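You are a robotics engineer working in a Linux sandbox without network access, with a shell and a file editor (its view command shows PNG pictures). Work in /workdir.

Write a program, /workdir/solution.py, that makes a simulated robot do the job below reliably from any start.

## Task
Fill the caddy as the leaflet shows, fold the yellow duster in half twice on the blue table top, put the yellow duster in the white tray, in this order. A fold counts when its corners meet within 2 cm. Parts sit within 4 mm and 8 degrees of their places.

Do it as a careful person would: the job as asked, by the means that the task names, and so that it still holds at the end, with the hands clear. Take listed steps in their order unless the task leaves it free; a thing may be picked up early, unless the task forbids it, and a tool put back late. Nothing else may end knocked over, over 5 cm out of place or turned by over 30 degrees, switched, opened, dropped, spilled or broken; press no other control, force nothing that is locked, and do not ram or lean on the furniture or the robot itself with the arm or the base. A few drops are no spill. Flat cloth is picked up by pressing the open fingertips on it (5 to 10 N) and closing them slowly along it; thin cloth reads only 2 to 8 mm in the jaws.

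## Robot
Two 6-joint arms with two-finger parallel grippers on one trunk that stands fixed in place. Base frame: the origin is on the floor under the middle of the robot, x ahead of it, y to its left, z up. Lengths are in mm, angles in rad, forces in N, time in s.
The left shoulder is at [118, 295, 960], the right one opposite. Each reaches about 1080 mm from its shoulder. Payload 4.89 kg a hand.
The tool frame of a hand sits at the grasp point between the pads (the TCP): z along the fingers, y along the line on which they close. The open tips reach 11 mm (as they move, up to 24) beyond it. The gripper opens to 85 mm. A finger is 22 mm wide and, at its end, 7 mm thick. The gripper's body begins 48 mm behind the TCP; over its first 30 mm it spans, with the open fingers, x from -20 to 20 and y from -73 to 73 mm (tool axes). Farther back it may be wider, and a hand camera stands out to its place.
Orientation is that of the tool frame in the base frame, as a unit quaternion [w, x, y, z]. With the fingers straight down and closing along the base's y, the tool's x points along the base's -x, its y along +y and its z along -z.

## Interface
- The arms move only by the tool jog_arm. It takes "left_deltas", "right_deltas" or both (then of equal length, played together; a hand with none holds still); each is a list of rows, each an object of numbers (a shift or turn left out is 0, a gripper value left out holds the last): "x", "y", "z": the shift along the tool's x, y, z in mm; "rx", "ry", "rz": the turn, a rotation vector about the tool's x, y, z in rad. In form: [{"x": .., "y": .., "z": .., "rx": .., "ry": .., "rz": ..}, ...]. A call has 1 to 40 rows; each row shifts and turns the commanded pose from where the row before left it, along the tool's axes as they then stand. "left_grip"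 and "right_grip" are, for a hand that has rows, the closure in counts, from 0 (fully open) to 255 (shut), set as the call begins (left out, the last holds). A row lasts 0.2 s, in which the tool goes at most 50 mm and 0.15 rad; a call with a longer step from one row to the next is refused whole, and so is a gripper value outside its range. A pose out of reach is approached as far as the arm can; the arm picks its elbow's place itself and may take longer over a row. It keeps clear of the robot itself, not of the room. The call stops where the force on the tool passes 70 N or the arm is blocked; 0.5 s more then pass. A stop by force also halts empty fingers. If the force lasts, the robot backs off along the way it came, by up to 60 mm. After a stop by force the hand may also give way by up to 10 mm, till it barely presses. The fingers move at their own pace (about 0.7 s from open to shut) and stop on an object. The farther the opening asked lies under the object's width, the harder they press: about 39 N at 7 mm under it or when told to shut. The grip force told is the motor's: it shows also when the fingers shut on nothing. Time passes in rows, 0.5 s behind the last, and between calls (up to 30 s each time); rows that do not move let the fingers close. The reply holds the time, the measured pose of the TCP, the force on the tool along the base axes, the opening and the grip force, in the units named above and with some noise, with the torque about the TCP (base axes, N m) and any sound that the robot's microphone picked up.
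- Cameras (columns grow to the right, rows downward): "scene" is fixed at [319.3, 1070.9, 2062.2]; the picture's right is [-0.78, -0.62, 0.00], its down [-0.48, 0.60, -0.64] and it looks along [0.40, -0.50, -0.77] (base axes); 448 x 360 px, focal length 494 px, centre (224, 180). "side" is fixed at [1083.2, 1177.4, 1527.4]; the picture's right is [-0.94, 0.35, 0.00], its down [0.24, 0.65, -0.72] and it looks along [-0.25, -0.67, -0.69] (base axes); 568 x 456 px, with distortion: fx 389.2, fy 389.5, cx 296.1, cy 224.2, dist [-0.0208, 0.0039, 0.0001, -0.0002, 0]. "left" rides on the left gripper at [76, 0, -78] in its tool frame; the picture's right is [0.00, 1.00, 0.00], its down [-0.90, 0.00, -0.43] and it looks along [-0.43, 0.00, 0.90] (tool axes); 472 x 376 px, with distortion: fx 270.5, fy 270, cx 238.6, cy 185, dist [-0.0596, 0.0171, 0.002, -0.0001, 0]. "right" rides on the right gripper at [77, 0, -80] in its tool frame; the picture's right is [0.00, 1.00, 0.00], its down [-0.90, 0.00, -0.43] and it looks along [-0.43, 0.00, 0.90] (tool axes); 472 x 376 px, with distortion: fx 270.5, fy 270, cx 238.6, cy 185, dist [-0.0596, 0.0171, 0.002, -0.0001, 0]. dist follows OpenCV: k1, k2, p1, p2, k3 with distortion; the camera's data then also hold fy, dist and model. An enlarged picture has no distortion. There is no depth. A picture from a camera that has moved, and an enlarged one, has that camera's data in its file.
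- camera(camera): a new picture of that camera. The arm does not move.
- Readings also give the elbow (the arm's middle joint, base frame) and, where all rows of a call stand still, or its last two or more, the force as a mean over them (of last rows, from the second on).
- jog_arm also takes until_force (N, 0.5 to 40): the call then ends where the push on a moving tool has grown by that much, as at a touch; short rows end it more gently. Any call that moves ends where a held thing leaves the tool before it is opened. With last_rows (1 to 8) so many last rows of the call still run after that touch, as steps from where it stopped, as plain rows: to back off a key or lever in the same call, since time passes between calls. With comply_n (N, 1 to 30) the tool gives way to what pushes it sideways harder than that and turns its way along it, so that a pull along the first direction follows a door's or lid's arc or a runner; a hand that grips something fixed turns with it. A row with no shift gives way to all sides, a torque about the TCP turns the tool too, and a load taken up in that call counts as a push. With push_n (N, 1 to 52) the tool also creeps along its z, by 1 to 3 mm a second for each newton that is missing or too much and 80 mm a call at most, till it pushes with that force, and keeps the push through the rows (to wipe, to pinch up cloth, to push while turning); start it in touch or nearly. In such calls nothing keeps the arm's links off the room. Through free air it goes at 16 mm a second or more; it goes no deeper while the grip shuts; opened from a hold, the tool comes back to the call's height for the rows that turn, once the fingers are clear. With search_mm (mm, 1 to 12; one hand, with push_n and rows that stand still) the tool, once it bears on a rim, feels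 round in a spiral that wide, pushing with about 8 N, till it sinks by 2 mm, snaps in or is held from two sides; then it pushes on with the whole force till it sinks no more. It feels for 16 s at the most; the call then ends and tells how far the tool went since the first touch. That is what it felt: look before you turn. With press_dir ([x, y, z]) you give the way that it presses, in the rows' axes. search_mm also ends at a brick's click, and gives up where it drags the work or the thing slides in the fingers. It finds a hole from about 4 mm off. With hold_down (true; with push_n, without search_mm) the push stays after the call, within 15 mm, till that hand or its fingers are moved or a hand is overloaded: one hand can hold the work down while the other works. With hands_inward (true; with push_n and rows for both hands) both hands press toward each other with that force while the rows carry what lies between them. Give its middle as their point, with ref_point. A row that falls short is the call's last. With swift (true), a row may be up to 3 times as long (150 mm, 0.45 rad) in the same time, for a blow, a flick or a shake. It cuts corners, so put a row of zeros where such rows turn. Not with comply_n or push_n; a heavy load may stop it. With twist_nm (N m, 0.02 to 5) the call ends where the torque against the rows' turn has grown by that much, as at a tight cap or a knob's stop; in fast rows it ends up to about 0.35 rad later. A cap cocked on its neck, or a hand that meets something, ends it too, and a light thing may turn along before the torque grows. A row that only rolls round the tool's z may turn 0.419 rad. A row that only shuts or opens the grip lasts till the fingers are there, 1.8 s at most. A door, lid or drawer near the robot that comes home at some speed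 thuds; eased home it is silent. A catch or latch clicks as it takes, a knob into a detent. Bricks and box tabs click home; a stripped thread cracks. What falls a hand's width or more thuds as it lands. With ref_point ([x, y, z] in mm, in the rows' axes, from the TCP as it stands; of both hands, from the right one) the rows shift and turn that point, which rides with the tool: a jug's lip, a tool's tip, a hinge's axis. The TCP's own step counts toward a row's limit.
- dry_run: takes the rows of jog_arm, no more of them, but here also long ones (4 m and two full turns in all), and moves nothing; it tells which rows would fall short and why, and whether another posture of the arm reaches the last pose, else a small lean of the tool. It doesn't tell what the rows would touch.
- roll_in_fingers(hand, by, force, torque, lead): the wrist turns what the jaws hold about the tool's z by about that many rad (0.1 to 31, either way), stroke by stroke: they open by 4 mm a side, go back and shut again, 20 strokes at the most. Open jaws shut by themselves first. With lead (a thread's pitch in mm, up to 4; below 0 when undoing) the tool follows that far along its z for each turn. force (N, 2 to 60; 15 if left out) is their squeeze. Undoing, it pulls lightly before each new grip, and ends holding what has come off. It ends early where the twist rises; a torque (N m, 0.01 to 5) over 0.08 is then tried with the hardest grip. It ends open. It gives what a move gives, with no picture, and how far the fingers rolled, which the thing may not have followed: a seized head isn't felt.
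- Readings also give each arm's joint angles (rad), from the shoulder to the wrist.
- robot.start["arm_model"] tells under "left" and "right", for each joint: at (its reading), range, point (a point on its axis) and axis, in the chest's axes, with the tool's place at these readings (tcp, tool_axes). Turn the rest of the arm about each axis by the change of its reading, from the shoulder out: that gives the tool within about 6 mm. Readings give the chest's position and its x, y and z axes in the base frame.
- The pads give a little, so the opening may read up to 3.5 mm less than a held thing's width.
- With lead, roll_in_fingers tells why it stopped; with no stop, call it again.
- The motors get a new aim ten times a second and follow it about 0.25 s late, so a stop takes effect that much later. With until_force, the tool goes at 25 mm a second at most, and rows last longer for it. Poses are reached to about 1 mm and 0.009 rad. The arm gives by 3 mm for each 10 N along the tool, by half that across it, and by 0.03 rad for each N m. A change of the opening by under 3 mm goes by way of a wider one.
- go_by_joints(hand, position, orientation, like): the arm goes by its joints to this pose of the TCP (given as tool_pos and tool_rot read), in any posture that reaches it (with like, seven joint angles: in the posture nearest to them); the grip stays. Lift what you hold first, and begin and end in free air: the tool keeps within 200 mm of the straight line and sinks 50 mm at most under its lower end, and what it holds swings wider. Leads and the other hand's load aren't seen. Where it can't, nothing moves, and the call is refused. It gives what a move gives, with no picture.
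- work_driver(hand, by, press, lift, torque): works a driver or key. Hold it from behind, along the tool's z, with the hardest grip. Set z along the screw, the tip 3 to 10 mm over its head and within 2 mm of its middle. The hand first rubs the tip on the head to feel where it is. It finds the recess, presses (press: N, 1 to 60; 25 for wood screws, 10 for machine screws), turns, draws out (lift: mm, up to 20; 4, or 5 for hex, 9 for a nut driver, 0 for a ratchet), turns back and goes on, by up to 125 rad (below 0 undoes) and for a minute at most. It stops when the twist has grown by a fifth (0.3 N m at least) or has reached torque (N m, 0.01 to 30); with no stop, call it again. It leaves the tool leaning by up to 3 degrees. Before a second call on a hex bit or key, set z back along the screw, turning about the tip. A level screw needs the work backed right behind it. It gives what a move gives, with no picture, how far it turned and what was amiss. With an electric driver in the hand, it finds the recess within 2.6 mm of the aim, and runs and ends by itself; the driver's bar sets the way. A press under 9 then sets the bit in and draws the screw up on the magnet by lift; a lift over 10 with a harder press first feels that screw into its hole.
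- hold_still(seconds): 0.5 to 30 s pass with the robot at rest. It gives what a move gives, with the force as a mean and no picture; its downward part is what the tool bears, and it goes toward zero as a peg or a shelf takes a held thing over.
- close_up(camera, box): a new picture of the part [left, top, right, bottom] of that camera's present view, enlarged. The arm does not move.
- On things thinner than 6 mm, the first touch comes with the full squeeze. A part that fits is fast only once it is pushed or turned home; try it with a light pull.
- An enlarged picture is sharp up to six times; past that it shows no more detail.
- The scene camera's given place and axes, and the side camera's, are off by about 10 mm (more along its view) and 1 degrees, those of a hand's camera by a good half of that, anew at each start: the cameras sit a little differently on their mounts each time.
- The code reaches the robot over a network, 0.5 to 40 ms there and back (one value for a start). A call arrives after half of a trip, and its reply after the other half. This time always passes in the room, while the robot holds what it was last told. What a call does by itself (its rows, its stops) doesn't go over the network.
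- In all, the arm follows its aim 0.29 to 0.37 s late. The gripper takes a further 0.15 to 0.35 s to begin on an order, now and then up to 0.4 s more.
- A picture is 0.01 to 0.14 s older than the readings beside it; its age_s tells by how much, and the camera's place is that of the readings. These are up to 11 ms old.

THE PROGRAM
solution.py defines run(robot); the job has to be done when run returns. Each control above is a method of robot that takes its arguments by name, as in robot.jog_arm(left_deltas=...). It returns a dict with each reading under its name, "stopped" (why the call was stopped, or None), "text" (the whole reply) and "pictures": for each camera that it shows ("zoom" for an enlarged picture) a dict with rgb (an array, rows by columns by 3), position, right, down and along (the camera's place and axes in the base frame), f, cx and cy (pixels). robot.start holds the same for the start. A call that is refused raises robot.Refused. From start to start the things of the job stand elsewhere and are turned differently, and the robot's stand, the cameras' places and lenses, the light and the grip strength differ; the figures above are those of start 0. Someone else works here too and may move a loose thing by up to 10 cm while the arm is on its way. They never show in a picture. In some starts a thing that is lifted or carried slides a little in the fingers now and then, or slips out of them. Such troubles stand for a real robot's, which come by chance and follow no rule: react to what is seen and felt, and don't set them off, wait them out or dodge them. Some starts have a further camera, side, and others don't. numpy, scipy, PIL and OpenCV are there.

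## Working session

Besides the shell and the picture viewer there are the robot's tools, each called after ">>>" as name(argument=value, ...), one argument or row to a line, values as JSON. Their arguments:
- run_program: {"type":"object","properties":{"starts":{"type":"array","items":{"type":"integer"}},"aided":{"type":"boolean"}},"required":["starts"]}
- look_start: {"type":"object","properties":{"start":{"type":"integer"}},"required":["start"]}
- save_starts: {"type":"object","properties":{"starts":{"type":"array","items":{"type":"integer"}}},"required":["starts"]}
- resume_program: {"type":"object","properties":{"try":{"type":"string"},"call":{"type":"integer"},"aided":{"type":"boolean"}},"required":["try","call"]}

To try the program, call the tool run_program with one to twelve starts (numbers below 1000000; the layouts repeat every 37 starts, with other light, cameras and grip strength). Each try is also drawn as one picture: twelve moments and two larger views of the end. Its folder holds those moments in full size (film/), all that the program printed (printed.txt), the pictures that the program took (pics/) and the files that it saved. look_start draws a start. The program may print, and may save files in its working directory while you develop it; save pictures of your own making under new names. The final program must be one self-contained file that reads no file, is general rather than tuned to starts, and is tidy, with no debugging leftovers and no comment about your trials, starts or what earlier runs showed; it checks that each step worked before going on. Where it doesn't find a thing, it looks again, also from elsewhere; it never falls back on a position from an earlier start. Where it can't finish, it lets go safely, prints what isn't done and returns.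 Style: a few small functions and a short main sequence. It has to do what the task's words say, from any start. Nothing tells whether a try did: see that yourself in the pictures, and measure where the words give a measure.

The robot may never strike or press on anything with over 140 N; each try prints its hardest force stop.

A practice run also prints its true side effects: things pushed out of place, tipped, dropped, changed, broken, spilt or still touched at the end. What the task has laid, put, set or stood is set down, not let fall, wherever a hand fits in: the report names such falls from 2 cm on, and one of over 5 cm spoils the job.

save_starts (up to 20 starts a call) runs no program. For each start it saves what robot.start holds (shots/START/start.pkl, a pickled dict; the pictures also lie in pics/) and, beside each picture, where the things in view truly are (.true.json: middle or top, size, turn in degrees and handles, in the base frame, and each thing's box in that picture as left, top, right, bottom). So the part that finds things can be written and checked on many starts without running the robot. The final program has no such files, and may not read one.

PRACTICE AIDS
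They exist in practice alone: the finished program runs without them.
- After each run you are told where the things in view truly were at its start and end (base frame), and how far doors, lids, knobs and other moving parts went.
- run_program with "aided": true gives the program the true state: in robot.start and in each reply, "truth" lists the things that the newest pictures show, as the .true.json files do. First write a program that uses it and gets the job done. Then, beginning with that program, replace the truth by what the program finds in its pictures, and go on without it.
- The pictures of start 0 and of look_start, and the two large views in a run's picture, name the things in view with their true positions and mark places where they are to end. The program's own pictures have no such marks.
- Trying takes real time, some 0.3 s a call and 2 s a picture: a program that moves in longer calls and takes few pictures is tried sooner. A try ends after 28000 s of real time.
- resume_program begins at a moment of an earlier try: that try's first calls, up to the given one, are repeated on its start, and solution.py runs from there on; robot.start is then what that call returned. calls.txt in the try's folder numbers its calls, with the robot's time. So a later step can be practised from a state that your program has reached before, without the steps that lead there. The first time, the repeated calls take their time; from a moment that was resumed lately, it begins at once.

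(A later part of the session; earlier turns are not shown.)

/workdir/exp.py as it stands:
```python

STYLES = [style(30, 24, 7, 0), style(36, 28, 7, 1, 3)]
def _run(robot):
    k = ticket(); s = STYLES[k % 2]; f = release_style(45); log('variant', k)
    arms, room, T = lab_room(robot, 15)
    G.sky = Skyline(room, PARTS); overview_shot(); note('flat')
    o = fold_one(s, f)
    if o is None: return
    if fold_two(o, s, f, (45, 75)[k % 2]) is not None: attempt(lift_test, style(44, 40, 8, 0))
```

View /workdir/view/a.png

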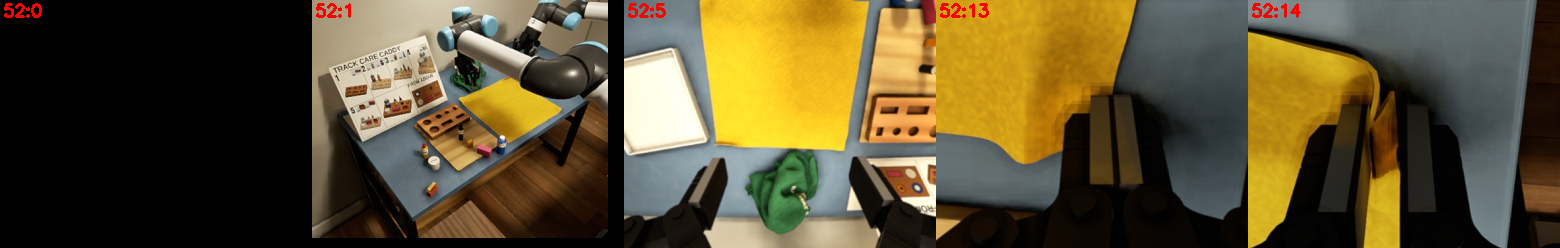

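```bash
cd /workdir; ls; ls src; wc -l src/* lab.py exp.py dev.py
```

```text
__pycache__
dev.py
exp.py
keep
lab.py
mk.sh
old
pics
runs
shots
solution.py
src
start0
tools
view
10_geom.py
20_arm.py
30_view.py
40_shapes.py
50_room.py
60_parts.py
70_plan.py
75_look.py
80_caddy.py
85_hands.py
99_main.py
base.py
kin0.py
   97 src/10_geom.py
  161 src/20_arm.py
  113 src/30_view.py
  158 src/40_shapes.py
  156 src/50_room.py
  100 src/60_parts.py
  141 src/70_plan.py
  138 src/75_look.py
  159 src/80_caddy.py
  122 src/85_hands.py
   10 src/99_main.py
   84 src/base.py
   99 src/kin0.py
  166 lab.py
    9 exp.py
   72 dev.py
 1785 total
```

```bash
cd /workdir; cat lab.py; echo -------; cat exp.py; echo ------; cat dev.py
```

```text
# ======== lab: experiments on the true state
import os, sys, json, glob
def ticket():
    for k in range(99):
        try: os.mkdir('/tmp/queue/%d' % k); return k
        except FileExistsError: pass
G = SimpleNamespace()
def true_corners(): return np.array(_R.truth['yellow duster']['own_corners'], float)
def tf(p): return str(local(G.room.table, np.asarray(p)[..., :3]).round().astype(int).tolist()).replace(' ', '')
def note(tag):
    d = _R.truth.get('yellow duster') or {}
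    log(tag, 'w %.1f %.1f' % (G.arms[0].opening, G.arms[1].opening), tf(true_corners()), d.get('lies_open'))
def tip(arm): return carry(arm.pose, [finger_tip(arm.opening) * Z])[0]
def peek(arms, width=70):
    for arm in arms:
        lens = arm.lens; p = local(arm.pose @ arm.camera_in_tool, tip(arm)); size = np.array(lens['rgb'].shape[1::-1])
        m = np.array([lens['cx'], lens['cy']]) + lens['f'] * p[:2] / p[2]; half = size * lens['f'] * width / p[2] / size[1] / 2
        m = np.clip(m, half, size - half); _R.close_up(camera=arm.name, box=np.r_[m - half, m + half].tolist())
def lab_room(robot, layout=None):
    start = robot.start
    if layout is not None:
        robot.start = pickle.load(open('/workdir/shots/%d/start.pkl' % layout, 'rb'))
    readings = dict(robot.start)
    arms = [Arm(robot, name, readings) for name in ('left', 'right')]
    readings.update({k: v for k, v in start.items() if k != 'pictures'})
    if layout is None:
        for layout in range(37):
            T = {t['name']: t for f in glob.glob('/workdir/shots/%d/pics/*.true.json' % layout) for t in json.load(open(f))['things']}
            if all(norm(np.subtract(t['centre'], T[n]['centre'])) < 4 for n, t in _R.truth.items() if n in T and t.get('centre')): break
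        for arm in arms: park(arm)
    else: T = {t['name']: t for f in glob.glob('/workdir/shots/%d/pics/*.true.json' % layout) for t in json.load(open(f))['things']}
    _R.camera(camera='scene'); T.update(_R.truth)
    t = T['blue table top']; room = Room(facing_away(pose(t['top'], np.radians(t['yaw'] + 90) * Z)))
    room.board, room.caddy = room.table @ pose((-110, 270, 9)), room.table @ pose((-32, 270, 31), np.pi / 2 * Z * (CADDY.half[0] > CADDY.half[1]))
    t = T['white tray inside']; room.tray = pose(np.add(t['top'], 18 * Z), np.radians(t['yaw']) * Z)
    own = room.chart.own
    room.clutter = (outside(own - (175, 360, 0), (95, 150)) < 0) | (norm(own - (175, -30, 0)) < 100) | (own[..., 0] > 305)
    G.arms = arms = sorted(arms, key=lambda arm: norm(arm.shoulder - at(room.table))); G.room = room
    for part in PARTS:
        t = T[part.name]; h = part.shape.height
        part.pose = pose(t['centre'], np.radians(t['yaw'] + 90) * Z) @ pose(turn=(t['tilt'] > 45) * np.pi / 2 * X) @ pose(-h / 2 * Z)
    log('layout', layout); return arms, room, T
def clear_parts(arm, room, T):
    spots = [room.table @ pose((-250 + 60 * k, 430, 0)) for k in range(3)] if arm.side > 0 else [room.table @ pose((-255 + 60 * k, -560, 0)) for k in range(3)]
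    for part in PARTS:
        if local(room.table, middle_of(part))[1] > 175: continue
        c = middle_of(part); low = part.pose[2, 2] < 0.7
        hold = frame(c * [1, 1, 0] + (760 + 4 if low else c[2] + part.shape.height / 2 - 2) * Z, axis(part.pose, 2) if low else axis(part.pose, 0), -Z)
        if abs(arm.roll(hold)) > 1.6: hold = hold @ pose(turn=np.pi * Z)
        if not arm.reaches(shifted(hold, 170 * Z)): hold = frame(at(hold), axis(hold, 0), -Z + 0.3 * axis(hold, 0) * np.sign(axis(hold, 0) @ (at(hold) - arm.shoulder)))
        sky = Skyline(room, PARTS); travel(arm, sky, shifted(hold, 70 * Z), opening=68, speed=240); arm.go(hold); arm.grip(0); part.pose = None
        goal = shifted(hold, (at(spots.pop()) - c) * [1, 1, 0]); arm.go(arm.within_reach(shifted(hold, 170 * Z)), shifted(goal, 170 * Z), shifted(goal, 12 * Z), speed=240)
        arm.go(shifted(goal, -12 * Z), speed=25, until_force=3); arm.grip(68); arm.go(shifted(goal, 170 * Z), speed=240)
def overview_shot():
    park(G.arms[1]); look(G.arms[0], G.room.table, true_corners().mean(axis=0) * [1, 1, 0] + 740 * Z, (-60, 0, 400), sky=G.sky)

DUSTER = 325
def style(opening, bite, tilt, keep, steps=1, force=7): return SimpleNamespace(opening=opening, bite=bite, tilt=np.radians(tilt), keep=keep, steps=steps, force=force)
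PLAIN = style(40, 38, 0, 0)
def steps_at(points, outs, tilt=0): return np.c_[points, bearing(outs) + 0 * points[:, 0], np.full(len(points), tilt)]
def bite_at(edges, outs, s):
    p = edges - (s.bite - s.opening / 2) * outs; p[:, 2] = G.room.ground(p)
    return steps_at(p, outs, s.tilt)
def closed(start, s): return start - np.c_[heading(start[:, 3]) * s.keep * s.opening / 2, np.zeros((len(start), 2))]
def pinch(paths, start, s):
    touch_down(paths, G.sky, s.opening)
    for w in np.linspace(s.opening, 0, s.steps + 1)[1:]:
        rows = {arm: [np.r_[arm.pose[:3, :3].T @ (-heading(st[3]) * s.keep * s.opening / 2 / s.steps), 0, 0, 0], np.zeros(6)] for arm, st in zip(paths, start)}
        if w == 0: rows = {arm: r + [np.zeros(6)] * 3 for arm, r in rows.items()}
        jog(rows, opening=w, push_n=s.force)
    weak = [arm for arm in paths if arm.readings[arm.name + '_gripper_force'] < 12]
    if weak:
        before = [(a.opening, a.readings[a.name + '_gripper_force']) for a in weak]; jog({arm: [np.zeros(6)] for arm in weak}, opening=0)
        log('  weak', before, [(a.opening, a.readings[a.name + '_gripper_force']) for a in weak])
    note('pinched'); peek(paths)
    if min(arm.opening for arm in paths) < 1: raise Trouble('missed')
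def let_loose(arms, opening=40, back=False):
    jog({arm: [np.zeros(6)] for arm in arms}, opening=opening)
    if back: note('opened'); peek(arms)
    away = {arm: -45 * axis(arm.pose, 2) if back else 40 * Z for arm in arms}
    move({arm: [shifted(arm.pose, away[arm])] for arm in arms}, speed=60)
    if back: peek(arms, 110)
    move({arm: [shifted(arm.pose, 50 * Z - 15 * level(at(arm.pose) - arm.shoulder))] for arm in arms}, speed=150); note('loose')
def effort(arms, steps):
    steps = np.array(steps)[..., :3]
    crossing = unit(steps[:, 0] - steps[:, -1]) @ unit(arms[-1].shoulder - arms[0].shoulder)
    return sum(strain(arm, steps[:, k]).max() for k, arm in enumerate(arms)) + 8 * max(crossing.max() - 0.2, 0)
def easiest(arms, ways, extra=0):
    for k in np.argsort(np.array([effort(arms, steps) for steps in ways]) + extra)[:14]:
        paths = hand_paths(arms, G.sky, ways[k])
        if paths: return paths, k
    raise Trouble('no way')
def leans(paths): return ' '.join(str(np.degrees(np.arccos(-p[:, 2, 2].clip(-1, 1))).round().astype(int).tolist()).replace(' ', '') for p in paths.values())
def spread(start0, s, span, tent, tilt=0.5, z=10):
    arms, room, ways, extra = G.arms, G.room, [], []
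    length, head, tail = (215, 230, 0) if tent else (DUSTER - s.bite, 162, 162)
    for rank, (lane, side) in enumerate(lanes(arms, room, length, head, tail, 75)[:6]):
        for start in (start0, start0[::-1]):
            line = side * axis(lane, 1)
            ahead = np.sign(np.cross(start[0, :3] - start[1, :3], heading(start[:, 3]).sum(axis=0))[2] * np.cross(line, axis(lane, 0))[2])
            stop = lambda x, z, span=span, tilt=0: steps_at(pair(carry(lane, [(x, 0, z)])[0], bearing(line), span), np.array([line, -line]) if tent else ahead * axis(lane, 0), tilt)
            down = [stop(-length - 75, length + 20), stop(-length - 5, length - 25), stop(-length / 2, length / 2 - 8), stop(0, z, tilt=0 if tent or ahead > 0 else -tilt)]
            first = stop(-length - 75, length + 50, min(span, norm(start[0, :3] - start[1, :3]) + 60))
            if tent and np.cross(start[0, :3] - start[1, :3], start[0, :3] - _R.truth['yellow duster']['centre'])[2] * np.cross(line, axis(lane, 0))[2] < 0: continue
            ways.append([start, *blend(closed(start, s), first, (0, 0.25, 0.6, 1), (80, 0.55 * length, 0.35 * length, 0)), *down]); extra.append(0.5 * rank)
    paths, k = easiest(arms, ways, np.array(extra))
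    log('tent' if tent else 'sheet', tf(ways[k][0]), tf(ways[k][-1]), leans(paths), 'flap', 'ahead' if heading(ways[k][-1][0, 3]) @ (ways[k][-1] - ways[k][-2])[0, :3] > 0 else 'behind')
    pinch(paths, ways[k][0], s)
    follow(paths, slice(1, 5), speed=160)
    follow(paths, slice(5, 6), speed=120); note('hung')
    follow(paths, slice(6, None), speed=110); note('laid'); peek(arms)
    let_loose(arms); peek(arms, 110)
def folding(corners, targets, s, f, single=None):
    """corners, targets: 2x3"""
    lines = [level(ends[1] - ends[0]) for ends in (corners, targets)]
    outs = [np.cross(Z, line) * np.sign(np.cross(Z, line) @ (corners - targets).mean(axis=0)) for line in lines]
    span = min(norm(corners[1] - corners[0]), DUSTER) - 2 * f.side
    edges = corners.mean(axis=0) + np.outer((-span / 2, span / 2), lines[0])
    ends = targets.mean(axis=0) + np.outer((2 - span / 2, span / 2 - 2), lines[1]) + (s.bite + f.short) * outs[1]
    if single is not None: edges, ends = corners[:1] + single * lines[0], targets[:1] + single * lines[1] + (s.bite + f.short) * outs[1]
    ends[:, 2] = G.room.ground(ends)
    start, end = bite_at(edges, outs[0], s), steps_at(ends, outs[1], -np.radians(f.tilt))
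    return [start, *blend(closed(start, s), end, np.array((0.02, 0.17, 0.35, 0.55, 0.8, 0.96, 1)), (25, 72, 105, 108, 72, 26, f.z))]
def carry_over(arms, ways, s, f):
    paths, k = easiest(arms, ways); log('fold', tf(ways[k][0]), tf(ways[k][-1]), leans(paths))
    pinch(paths, ways[k][0], s); follow(paths, speed=100); note('over'); log('  force', *[a.force for a in arms]); peek(arms)
    let_loose(arms, f.release, back=True); return k
def gaps(C, pairs): return [int(norm(C[a] - C[b])) for a, b in pairs]
def attempt(f, *a, **k):
    try: return f(*a, **k)
    except Trouble as t: log('!!', t); let_loose(G.arms); return None
def flatten(s, rounds=4):
    for k in range(rounds):
        C = true_corners(); mid = np.array(_R.truth['yellow duster']['centre'], float); share = _R.truth['yellow duster']['lies_open']
        sides = norm(C - np.roll(C, 1, axis=0))
        if share > 0.9 and sides.min() > 295: return True
        if share < 0.3:
            i = [1, 3]; outs = level(C[i] - mid); attempt(spread, bite_at(C[i], outs, PLAIN), PLAIN, 400, True)
        else:
            def way(j):
                P = C[[j, j - 1]]; line = level(P[1] - P[0]); out = np.cross(Z, line) * np.sign(np.cross(Z, line) @ (P.mean(axis=0) - mid))
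                return P, line, out
            js = sorted(range(4), key=lambda j: -min(sides[j], 305) + 0.5 * (C[j, 2] + C[j - 1, 2]) + 3 * min(effort(G.arms, [C[[j, j - 1]]]), effort(G.arms, [C[[j - 1, j]]])))
            P, line, out = way(js[0]); use = s if share > 0.6 else PLAIN; side = 14 if share > 0.6 else 24
            attempt(spread, bite_at(P + side * np.array([line, -line]), out, use), use, DUSTER - 2 * side - (4 if share > 0.6 else 0), False)
        overview_shot(); note('state')
    return _R.truth['yellow duster']['lies_open'] > 0.8
def fold_one(s, f):
    C = true_corners(); orders = [np.roll(o, k) for o in (np.arange(4), np.arange(4)[::-1]) for k in range(4)]
    k = attempt(carry_over, G.arms, [folding(C[o[:2]], C[o[:1:-1]], s, f) for o in orders], s, f)
    if k is None: return None
    overview_shot(); o = orders[k]; log('FOLD1', o, gaps(true_corners(), [(o[0], o[3]), (o[1], o[2])])); return o
def fold_two(o, s, f, single):
    C = true_corners(); stacks = np.array([(C[o[0]] + C[o[3]]) / 2, (C[o[1]] + C[o[2]]) / 2]); mid = np.array(_R.truth['yellow duster']['centre'], float)
    line = level(stacks[1] - stacks[0]); inward = np.cross(Z, line) * np.sign(np.cross(Z, line) @ (mid - stacks.mean(axis=0)))
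    ways = [folding(np.array([a, a + 150 * inward]), np.array([b, b + 150 * inward]), s, f, single) for a, b in (stacks, stacks[::-1])]
    k = attempt(carry_over, G.arms[:1], ways, s, f)
    overview_shot(); C = true_corners(); log('FOLD2', int(norm(C[:, None] - C).max())); return k
def lift_test(s):
    C = true_corners(); mid = np.array(_R.truth['yellow duster']['centre'], float); out = level(C.mean(axis=0) - mid)
    start = bite_at(C.mean(axis=0)[None], out, s); up = closed(start, s)
    way = [start, up + (0, 0, 40, 0, 0), up + np.r_[-60 * out + 150 * Z, 0, 0], up + np.r_[-10 * out + 40 * Z, 0, 0], up + (0, 0, 8, 0, 0)]
    paths, k = easiest(G.arms[:1], [way]); pinch(paths, start, s); follow(paths, slice(1, 3), speed=120); note('LIFTED'); peek(paths)
    follow(paths, slice(3, None), speed=120); let_loose(G.arms[:1], 25); overview_shot()
def release_style(tilt, release=14, z=7, short=0, side=14): return SimpleNamespace(tilt=tilt, release=release, z=z, short=short, side=side)
-------

STYLES = [style(30, 24, 7, 0), style(36, 28, 7, 1, 3)]
def _run(robot):
    k = ticket(); s = STYLES[k % 2]; f = release_style(45); log('variant', k)
    arms, room, T = lab_room(robot, 15)
    G.sky = Skyline(room, PARTS); overview_shot(); note('flat')
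    o = fold_one(s, f)
    if o is None: return
    if fold_two(o, s, f, (45, 75)[k % 2]) is not None: attempt(lift_test, style(44, 40, 8, 0))
------


# ======== development harness (not part of the final program)
import pickle, time, traceback, builtins, functools
_run = run
np.set_printoptions(suppress=True, precision=1, linewidth=200)
def _offline(r): return type(r).__name__ == 'Replay'
class _Rec:
    def __init__(s, robot):
        s.robot, s.Refused, s.start, s.calls, s.truth, s.t = robot, robot.Refused, robot.start, [], {}, 0
        s.f = open('rec.pkl', 'wb') if not _offline(robot) else None
        s.keep('start', {}, robot.start)
    def keep(s, name, k, r):
        s.calls.append(name); s.t = r.get('time_s', s.t)
        for t in r.get('truth') or []:
            o = s.truth.get(t['name']); c = lambda t: np.array(t.get('centre', t.get('top')), float)
            if o and norm(c(t) - c(o)) > 4 and t['name'] != _HELD[0] and _L and 'duster' not in t['name']: log('  moved', t['name'], c(t) - c(o), t.get('tilt'))
            s.truth[t['name']] = t
        if r.get('stopped') and 'as much as was asked' not in r['stopped'] and _L: log('  stop:', r['stopped'][:110])
        if s.f:
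            r = dict(r, text=r.get('text', '')[:300] if r.get('stopped') or k.get('search_mm') else ''); r['truth'] = [{q: t.get(q) for q in ('name', 'centre', 'top', 'yaw', 'tilt', 'own_corners', 'lies_open', 'top_z') if q in t} for t in r.get('truth') or []]; k = {q: (len(v) if q.endswith('deltas') else v) for q, v in k.items()}; r['pictures'] = {n: dict(p, rgb=None) for n, p in (r.get('pictures') or {}).items()}
            pickle.dump((name, k, r), s.f); s.f.flush()
    def __getattr__(s, name):
        def call(**k):
            try: r = getattr(s.robot, name)(**k)
            except s.Refused as e:
                s.keep(name, k, {'refused': str(e)}); raise
            s.keep(name, k, r); return r
        return call
_R = None; _L = None; _HELD = [None]
def log(*a):
    _L.write('%5.0f #%d ' % (_R.t, len(_R.calls) - 1) + ' '.join(('%.2f' % x) if isinstance(x, float) else str(x) for x in a) + '\n'); _L.flush()
_TROUBLES = [0]
class _Enough(BaseException): pass
def print(*a):
    log('!!', *a); _TROUBLES[0] += 1
    if _TROUBLES[0] >= _MOST and not _offline(_R.robot): raise _Enough()
_MOST = 4
def _err(part, T=None):
    T = part.pose if T is None else T; t = _R.truth.get(part.name)
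    if T is None or not t: return '-'
    c = carry(T, [[0, 0, part.shape.height / 2]])[0]; tilt = np.degrees(np.arccos(np.clip(T[2, 2], -1, 1)))
    return '%s/%.0f(%d)' % (c - t['centre'] if norm(c - t['centre']) > 1.8 else 'ok', tilt, t['tilt'])
def _after(name, f):
    g = globals()[name]
    @functools.wraps(g)
    def h(*a, **k):
        r = g(*a, **k); f(r, *a, **k); return r
    globals()[name] = h
_after('explore', lambda r, arm, t: log('room', at(r.table), np.degrees(bearing(axis(r.table, 0))), 'caddy', at(r.caddy) - _R.truth.get('track care caddy', {}).get('centre', 0), 'mount', at(arm.mount_error)))
_after('survey', lambda r, *a, **k: log('survey', *[p.name.replace('wheel ', '')[:4] + ':' + _err(p) for p in PARTS if not p.placed and (p.pose is None or not _R.truth.get(p.name) or norm(middle_of(p) - _R.truth[p.name]['centre']) > 4)]))
_after('inspect', lambda r, arm, room, p: log('inspect', p.name, len(r), _err(p)))
_after('plan_transfer', lambda r, *a: (not r or r.cost > 4) and log('plan', *([r.cost, 'tilts', int(np.degrees(np.arccos(min(1, -(r.start @ r.hold)[2, 2])))), int(np.degrees(np.arccos(min(1, -(r.goal @ r.hold)[2, 2])))), 'open', r.pick_opening, r.place_opening] if r else [None])))
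_after('pick', lambda r, arm, room, p, *a: _HELD.__setitem__(0, p.name))
_c = [None]
def _tc(r, room, views, *a):
    if not r and len(views) > 2 or (_c[0] is not None and room.caddy is not _c[0]): log('caddy', r, len(views), at(room.caddy) - _R.truth.get('track care caddy', {}).get('centre', 0))
    _c[0] = room.caddy
_after('track_caddy', _tc)
_after('lower', lambda r, arm, t: at(arm.pose)[2] - at(t)[2] > 3 and log('lowered', at(arm.pose)[2] - at(t)[2]))
_after('seen_hold', lambda r, arm, p, hold: (r is not hold or not _err(p, arm.pose @ np.linalg.inv(r)).startswith('ok')) and log('hold', step_between(r, hold) * [1, 1, 1, 57, 57, 57] if r is not hold else 'kept', 'true', _err(p, arm.pose @ np.linalg.inv(r))))
_after('seen_seated', lambda r, arm, room, p: log('seated', r, _err(p)))
_after('put_aside', lambda r, arm, room, p, *a: log('aside', p.name, r))
def run(robot):
    global _R, _L
    _L = open('log.txt' if not _offline(robot) else '/tmp/replay_log.txt', 'w'); _R = _Rec(robot)
    try: _run(_R)
    except _Enough: pass
    except Exception:
        log(traceback.format_exc()[-900:])
        if _offline(robot): raise
    log('end, cpu', time.process_time()); _L.close(); _R.f and _R.f.close()
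```

```bash
cd /workdir; cat src/10_geom.py src/20_arm.py src/85_hands.py src/99_main.py
```

```text
"""Fill the track care caddy, fold the yellow duster twice and lay it in the white tray.

Lengths are in mm. A pose is a 4 x 4 matrix; most helpers also take stacks of poses.
"""
import copy
from types import SimpleNamespace

import cv2
import numpy as np
from scipy import linalg, ndimage
from scipy.spatial import cKDTree
from scipy.spatial.transform import Rotation

X, Y, Z = np.eye(3)


class Trouble(Exception):
    """A step did not work out."""


# ---------------------------------------------------------------- geometry

def norm(v):
    return np.linalg.norm(v, axis=-1)


def unit(v):
    return np.asarray(v, float) / np.maximum(norm(v), 1e-9)[..., None]


def dot(a, b):
    return np.sum(a * b, axis=-1)


def pose(shift=(0, 0, 0), turn=(0, 0, 0)):
    """The pose with this position and this rotation vector."""
    shift, turn = np.broadcast_arrays(np.asarray(shift, float), np.asarray(turn, float))
    T = np.zeros(shift.shape[:-1] + (4, 4))
    T[..., :3, :3] = Rotation.from_rotvec(turn.reshape(-1, 3).copy()).as_matrix().reshape(shift.shape + (3,))
    T[..., :3, 3], T[..., 3, 3] = shift, 1
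    return T


def frame(origin, x, z):
    """The pose at origin with this z axis, and its x axis as near to x as can be."""
    origin, x, z = np.broadcast_arrays(origin, x, unit(z))
    y = unit(np.cross(z, x))
    T = pose(origin)
    T[..., :3, :3] = np.stack([np.cross(y, z), y, z], axis=-1)
    return T


def at(T):
    return T[..., :3, 3]


def axis(T, k):
    return T[..., :3, k]


def carry(T, points):
    """Points (n x 3) given in T, expressed in T's parent frame."""
    return np.asarray(points, float) @ np.swapaxes(T[..., :3, :3], -1, -2) + at(T)[..., None, :]


def local(T, points):
    """Points given in T's parent frame, expressed in T."""
    return (points - at(T)) @ T[:3, :3]


def shifted(T, by):
    return pose(by) @ T


def step_between(A, B):
    """Shift and rotation vector that take pose A to pose B, in A's axes."""
    D = np.linalg.inv(A) @ B
    return np.r_[at(D), Rotation.from_matrix(D[:3, :3]).as_rotvec()]


def heading(angle):
    return np.stack([np.cos(angle), np.sin(angle), 0 * angle], axis=-1)


def bearing(v):
    return np.arctan2(v[..., 1], v[..., 0])


def level(v):
    return unit(v * [1, 1, 0])


def grid(*ranges):
    """All combinations of the ranges' values, one per row."""
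    return np.stack(np.meshgrid(*ranges, indexing="ij"), axis=-1).reshape(-1, len(ranges)).astype(float)


# ---------------------------------------------------------------- arms

UPPER_ARM, FOREARM, WRIST_OFFSET, WRIST_LINK, TOOL_LENGTH = 425, 392, 134, 100, 242
REACH = 803
MOST_ROLL = 2.95
FULLY_OPEN = 85


def finger_tip(opening):
    """How far the fingers reach beyond the TCP."""
    return 24 - 13 * (opening / FULLY_OPEN) ** 2.7


def finger_points(opening):
    """Points on the skin of the two fingers and their links (2 x n x 3), in the tool frame."""
    tip, pad = finger_tip(opening), opening / 2
    cuts = np.array([(tip, pad, pad + 7, 11), (tip - 7, pad, pad + 13, 11), (tip - 37, pad, pad + 17, 11),
                     (tip - 47, 0.8 * pad + 2, pad + 31, 19), (-48, 0, 52 + 0.5 * pad, 20), (-90, 0, 63 + 0.2 * pad, 20)])
    cuts = np.concatenate([np.linspace(a, b, n) for a, b, n in zip(cuts, cuts[1:], (2, 5, 3, 4, 4))])
    across, along = np.array([(a, b) for a, b in grid([-1, -0.5, 0, 0.5, 1], [0, 0.33, 0.67, 1]) if abs(a) == 1 or b % 1 == 0]).T
    z, inner, outer, half = cuts.T[..., None]
    finger = np.stack(np.broadcast_arrays(half * across, inner + along * (outer - inner), z), axis=-1).reshape(-1, 3)
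    return np.array([finger, finger * [1, -1, 1]])


HAND_BODY = np.concatenate([
    grid(np.linspace(66, 98, 3), [-14, 0, 14], [-118, -100, -80]),
    grid([-54, -36, 40], [-17, 0, 17], [-124, -103, -82]),
    [np.r_[40 * heading(a)[:2], z] for a, z in grid(np.arange(12) * np.pi / 6, np.arange(-230, -90, 19))]])


class Arm:
    """One arm: its latest readings, its kinematics and its hand camera."""

    def __init__(self, robot, name, readings):
        self.robot, self.name, self.readings = robot, name, readings
        self.side = 1 if name == "left" else -1
        self.shoulder = np.array(robot.start["arm_model"][name]["point"][0]) + robot.start["chest position"]
        self.lens = lens = robot.start["pictures"][name]
        self.camera_in_tool = np.linalg.inv(self.pose) @ frame(lens["position"], lens["right"], lens["along"])
        self.mount_error, self.balance = np.eye(4), None

    @property
    def pose(self):
        return pose(self.readings[self.name + "_tool_pos"],
                    Rotation.from_quat(np.roll(self.readings[self.name + "_tool_rot"], -1)).as_rotvec())

    @property
    def opening(self):
        return self.readings[self.name + "_grip_width"]

    @property
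    def holds(self):
        return self.readings[self.name + "_gripper_force"] > 10 and self.opening > 0.3

    @property
    def force(self):
        return np.array(self.readings[self.name + "_ft_force"])

    def wrist(self, tcp, z):
        """Normal of the arm's plane, direction of the last wrist link, and that link's inner end."""
        centre = tcp - TOOL_LENGTH * z - self.shoulder
        swing = bearing(centre) + self.side * np.arcsin(np.minimum(1, WRIST_OFFSET / norm(centre[..., :2])))
        normal = heading(swing + np.pi / 2)
        link = unit(np.cross(z, normal))
        return normal, link, centre - WRIST_LINK * link + self.side * WRIST_OFFSET * normal

    def roll(self, T):
        _, link, _ = self.wrist(at(T), axis(T, 2))
        return np.arctan2(dot(axis(T, 2), np.cross(link, axis(T, 0))), -dot(link, axis(T, 0)))

    def rolled(self, tcp, z, roll):
        """The tool pose with this position, finger direction and angle of the last joint."""
        _, link, _ = self.wrist(tcp, z)
        return frame(tcp, np.sin(roll)[..., None] * np.cross(z, link) - np.cos(roll)[..., None] * link, z)

    def reaches(self, T):
        normal, _, inner = self.wrist(at(T), axis(T, 2))
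        outward = dot(inner, np.cross(normal, Z))
        return (norm(inner) < REACH) & (outward > 120) & (np.abs(self.roll(T)) < MOST_ROLL)

    def links(self, T):
        """Centres of balls of about 50 mm radius that fill the wrist and the forearm."""
        normal, link, inner = self.wrist(at(T), axis(T, 2))
        span = np.minimum(norm(inner), UPPER_ARM + FOREARM - 1)[..., None]
        ahead = (UPPER_ARM ** 2 - FOREARM ** 2 + span ** 2) / (2 * span)
        elbow = ahead * unit(inner) + np.sqrt(UPPER_ARM ** 2 - ahead ** 2) * np.cross(unit(inner), normal)
        joint = inner - self.side * WRIST_OFFSET * normal
        balls = [joint + s * link for s in (0, 50, 100)] + [inner + self.side * s * normal for s in (-80, -35, 15)]
        balls += [inner + t * (elbow - inner) for t in np.linspace(0.12, 1, 8)]
        return np.stack(balls, axis=-2) + self.shoulder

    def between(self, A, B, count):
        """Poses from A to B on a straight line, with the last joint turning evenly within its range."""
        t = np.arange(1, count + 1) / count
        blend = lambda a, b: a + np.multiply.outer(t, b - a)
        return self.rolled(blend(at(A), at(B)), unit(blend(axis(A, 2), axis(B, 2))), blend(self.roll(A), self.roll(B)))

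    def rows_needed(self, A, B, speed):
        turns = Rotation.from_matrix(np.r_[[A], self.between(A, B, 20)][:, :3, :3])
        fastest = 20 * (turns[:-1].inv() * turns[1:]).magnitude().max()
        return int(max(norm(at(B) - at(A)) / (0.2 * speed), fastest / 0.135)) + 1

    def within_reach(self, T):
        """The pose, drawn toward the shoulder as far as it takes to reach it."""
        poses = shifted(T, np.outer(np.arange(0, 200, 5), level(self.shoulder - at(T))))
        return poses[np.argmax(self.reaches(poses))]

    def go(self, *path, **options):
        return move({self: path}, **options)

    def settle_at(self, T, **options):
        """Go to T and trim away what is left of the error."""
        for _ in range(3):
            self.go(T, **options)
            error = step_between(self.pose, T)
            if norm(error[:3]) < 0.6 and norm(error[3:]) < 0.007:
                break

    def grip(self, opening, **options):
        jog({self: [np.zeros(6)] * options.pop("rows", 1)}, opening=opening, **options)


def jog(rows, opening=None, **options):
    """Play rows of steps on one or both arms. True if the call ended at a touch that was asked for."""
    first = next(iter(rows))
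    for start in range(0, len(rows[first]), 40):
        call = dict(options)
        for arm, steps in rows.items():
            call[arm.name + "_deltas"] = [dict(zip(("x", "y", "z", "rx", "ry", "rz"), map(float, step)))
                                          for step in steps[start:start + 40]]
            if opening is not None and start == 0:
                call[arm.name + "_grip"] = int(np.clip(255 - 3 * opening, 0, 255))
        try:
            first.readings.update(first.robot.jog_arm(**call))
        except first.robot.Refused as refusal:
            raise Trouble(f"a move was refused: {refusal}")
        stop = first.readings["stopped"]
        if stop and "as much as was asked" not in stop and ("search_mm" not in options or "left the tool" in stop):
            raise Trouble(f"a move {stop}")
        if stop:
            return True
    return False


def move(paths, speed=200, **options):
    """Take one or both arms through equally many poses, in step with each other."""
    trail = {arm: [arm.pose] for arm in paths}
    for goals in zip(*paths.values()):
        count = max(arm.rows_needed(trail[arm][-1], goal, speed) for arm, goal in zip(paths, goals))
        for arm, goal in zip(paths, goals):
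            trail[arm] += list(arm.between(trail[arm][-1], goal, count))
    rows = {arm: [step_between(A, B) for A, B in zip(poses, poses[1:])] for arm, poses in trail.items()}
    if "until_force" not in options:
        rows = {arm: r + [np.zeros(6)] for arm, r in rows.items()}
    touched = jog(rows, **options)
    if not touched and any(norm(at(arm.pose) - at(path[-1])) > 20 for arm, path in paths.items()):
        raise Trouble("a move fell short")
    return touched


# ---------------------------------------------------------------- hands on cloth
# A step of a hand is x, y, z of its fingertips, the bearing along which it closes, and how far its palm tips that way.

LEANS = np.radians(np.arange(-60, 61, 7.5))
BALL_RADII = np.r_[50, 55, 50, 50, np.full(14, 55), 105, 85]


def wrapped(angle):
    return (angle + np.pi) % (2 * np.pi) - np.pi


def hand_options(arm, sky, step, flip, pinching):
    """The best poses of the hand for a step, and their costs. To pinch, it may only lean along the fingertips."""
    lean, tilt, swing = (grid(LEANS[3:-3], [0], LEANS[2:-2:3]) if pinching else grid(LEANS, LEANS[::2], [0])).T
    out = heading(step[3] + swing)
    ridge, tipped = np.cross(Z, out), (step[4] + tilt)[:, None]
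    fingers = np.sin(lean)[:, None] * ridge - np.cos(lean)[:, None] * (np.sin(tipped) * out + np.cos(tipped) * Z)
    poses = frame(step[:3] + np.outer(11 * np.abs(np.sin(lean)), Z), flip * ridge, fingers) @ pose(-finger_tip(0) * Z)
    costs = lean ** 2 + tilt ** 2 + 2 * swing ** 2
    best = np.flatnonzero(arm.reaches(poses) & (fingers[:, 2] < -0.4))
    best = best[np.argsort(costs[best])][:50]
    best = best[sky.hand_gap(arm, poses[best], 40 if pinching else 15, 3) > -12]
    return poses[best], costs[best]


def arm_balls(arm, poses):
    """Centres of balls that fill the hand, the wrist, the forearm and the upper arm."""
    links = arm.links(poses)
    aside = -135 * arm.side * arm.wrist(at(poses), axis(poses, 2))[0]
    upper = np.stack([links[:, -1] + aside, (links[:, -1] + arm.shoulder) / 2 + aside], axis=1)
    return np.concatenate([carry(poses, [(0, 0, -45), (0, 0, -105), (55, 0, -100), (0, 0, -170)]), links, upper], axis=1)


def stance(arms, sky, steps, flips, pinching):
    """Poses for a step of one or both hands that lean little and keep the arms apart; None if there are none."""
    options = [hand_options(arm, sky, step, flip, pinching) for arm, step, flip in zip(arms, steps, flips)]
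    if not all(len(costs) for _, costs in options):
        return None
    if len(arms) == 1:
        return [options[0][0][0]]
    (first, first_costs), (second, second_costs) = options
    distances = norm(arm_balls(arms[0], first)[:, None, :, None] - arm_balls(arms[1], second)[:, None])
    gaps = np.min(distances - BALL_RADII - BALL_RADII[:, None], axis=(2, 3))
    costs = first_costs[:, None] + second_costs + (np.maximum(55 - gaps, 0) / 45) ** 2
    i, j = np.unravel_index(costs.argmin(), costs.shape)
    return [first[i], second[j]] if gaps[i, j] > 12 else None


def hand_paths(arms, sky, steps):
    """Each hand's poses for these steps (steps x hands x 5), of which the first is a pinch; None if one fails."""
    steps, poses = np.array(steps, float), []
    rolls = [np.unwrap(arm.roll(frame(steps[:, k, :3], heading(steps[:, k, 3] + np.pi / 2), -Z))) for k, arm in enumerate(arms)]
    flips = [np.sign(np.cos((roll.max() + roll.min()) / 2)) for roll in rolls]
    for step in steps:
        poses.append(stance(arms, sky, step, flips, not poses))
        if poses[-1] is None:
            return None
    return dict(zip(arms, np.swapaxes(poses, 0, 1)))


def follow(paths, part=slice(1, None), **options):
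    return move({arm: path[part] for arm, path in paths.items()}, **options)


def touch_down(paths, sky, opening):
    """Put the fingertips on the cloth where their paths begin."""
    for arm, path in paths.items():
        travel(arm, sky, shifted(path[0], HOVER * Z), opening=opening, speed=240, low=True)
    for arm, path in paths.items():
        arm.settle_at(shifted(path[0], 25 * Z))
        arm.go(shifted(path[0], -12 * Z), speed=25, until_force=4)


def pair(middle, angle, span):
    """The places of two hands that stand this far apart along a line."""
    return middle + np.outer((span / 2, -span / 2), heading(np.float64(angle)))


def blend(start, end, shares, lifts):
    """Steps of two hands between two pairs of steps, turning about their middle, raised by the lifts."""
    lines = [steps[0, :3] - steps[-1, :3] for steps in (start, end)]
    turn = wrapped(bearing(lines[1]) - bearing(lines[0]))
    change = end - start
    change[:, 3] = turn + wrapped(change[:, 3] - turn)
    steps = start + np.multiply.outer(shares, change)
    for step, t, lift in zip(steps, shares, lifts):
        span = (1 - t) * norm(lines[0]) + t * norm(lines[1])
        step[:, :3] = pair(step[:, :3].mean(axis=0) + lift * Z, bearing(lines[0]) + t * turn, span)[:len(step)]
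    return list(steps)


def strain(arm, points):
    """Grows with the lean that the hand needs to get to the points."""
    return (np.maximum(norm((points - arm.shoulder)[..., :2]) - 880, 0) / 100) ** 2


def lanes(arms, room, length, head, tail, run_up):
    """Good places for a cloth that trails behind the two hands, best first.

    A lane's origin is between the hands at the end of their way, its x axis the way they go, and the first hand is on
    the side of its y axis that is given with it. head and tail are the cloth's half widths.
    """
    chart = room.chart
    tall = room.on(chart.points, "caddy") | room.clutter
    in_the_way = 2 * room.on(chart.points, "board") + 3 * room.on(chart.points, "tray") + 4 * ~room.on(chart.points, "table")
    in_the_way = ndimage.gaussian_filter(in_the_way + 10.0 * tall, 3)
    along, across = grid(np.linspace(0, 1, 7), np.linspace(-1, 1, 7)).T
    cloth = np.c_[20 - (length + 20) * along, (head + (tail - head) * along) * across, 0 * along]
    spots = Chart(room.table, TABLE_HALF, 8).points.reshape(-1, 3)
    spots = spots[norm(spots - at(room.board)) < 600]
    found = []
    for angle in np.radians(np.arange(0, 360, 15)):
        poses = pose(spots, (bearing(axis(room.table, 0)) + angle) * Z)
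        cover = chart.read(in_the_way, carry(poses, cloth)).mean(axis=1)
        cover += chart.read(tall, carry(poses, cloth - run_up * X)).mean(axis=1)
        for side in (1, -1):
            costs = 40 * cover + 8 * max(0, side * axis(poses[0], 1) @ unit(arms[1].shoulder - arms[0].shoulder) - 0.2)
            for arm, y in zip(arms, (side, -side)):
                stops = [(0, y * head, 0), (-length, y * tail, 0), (-length - run_up, y * head, 0)]
                costs = costs + strain(arm, carry(poses, stops)).sum(axis=1)
            found.append((costs.min(), poses[costs.argmin()], side))
    return [(lane, side) for _, lane, side in sorted(found, key=lambda find: find[0])[:8]]


def run(robot):
    readings = dict(robot.start)
    arms = [Arm(robot, name, readings) for name in ("left", "right")]
    table = find_table(robot, arms)
    main, helper = sorted(arms, key=lambda arm: norm(arm.shoulder - at(table)))
    park(helper)
    room = explore(main, table)
    fill_caddy(main, room)
```

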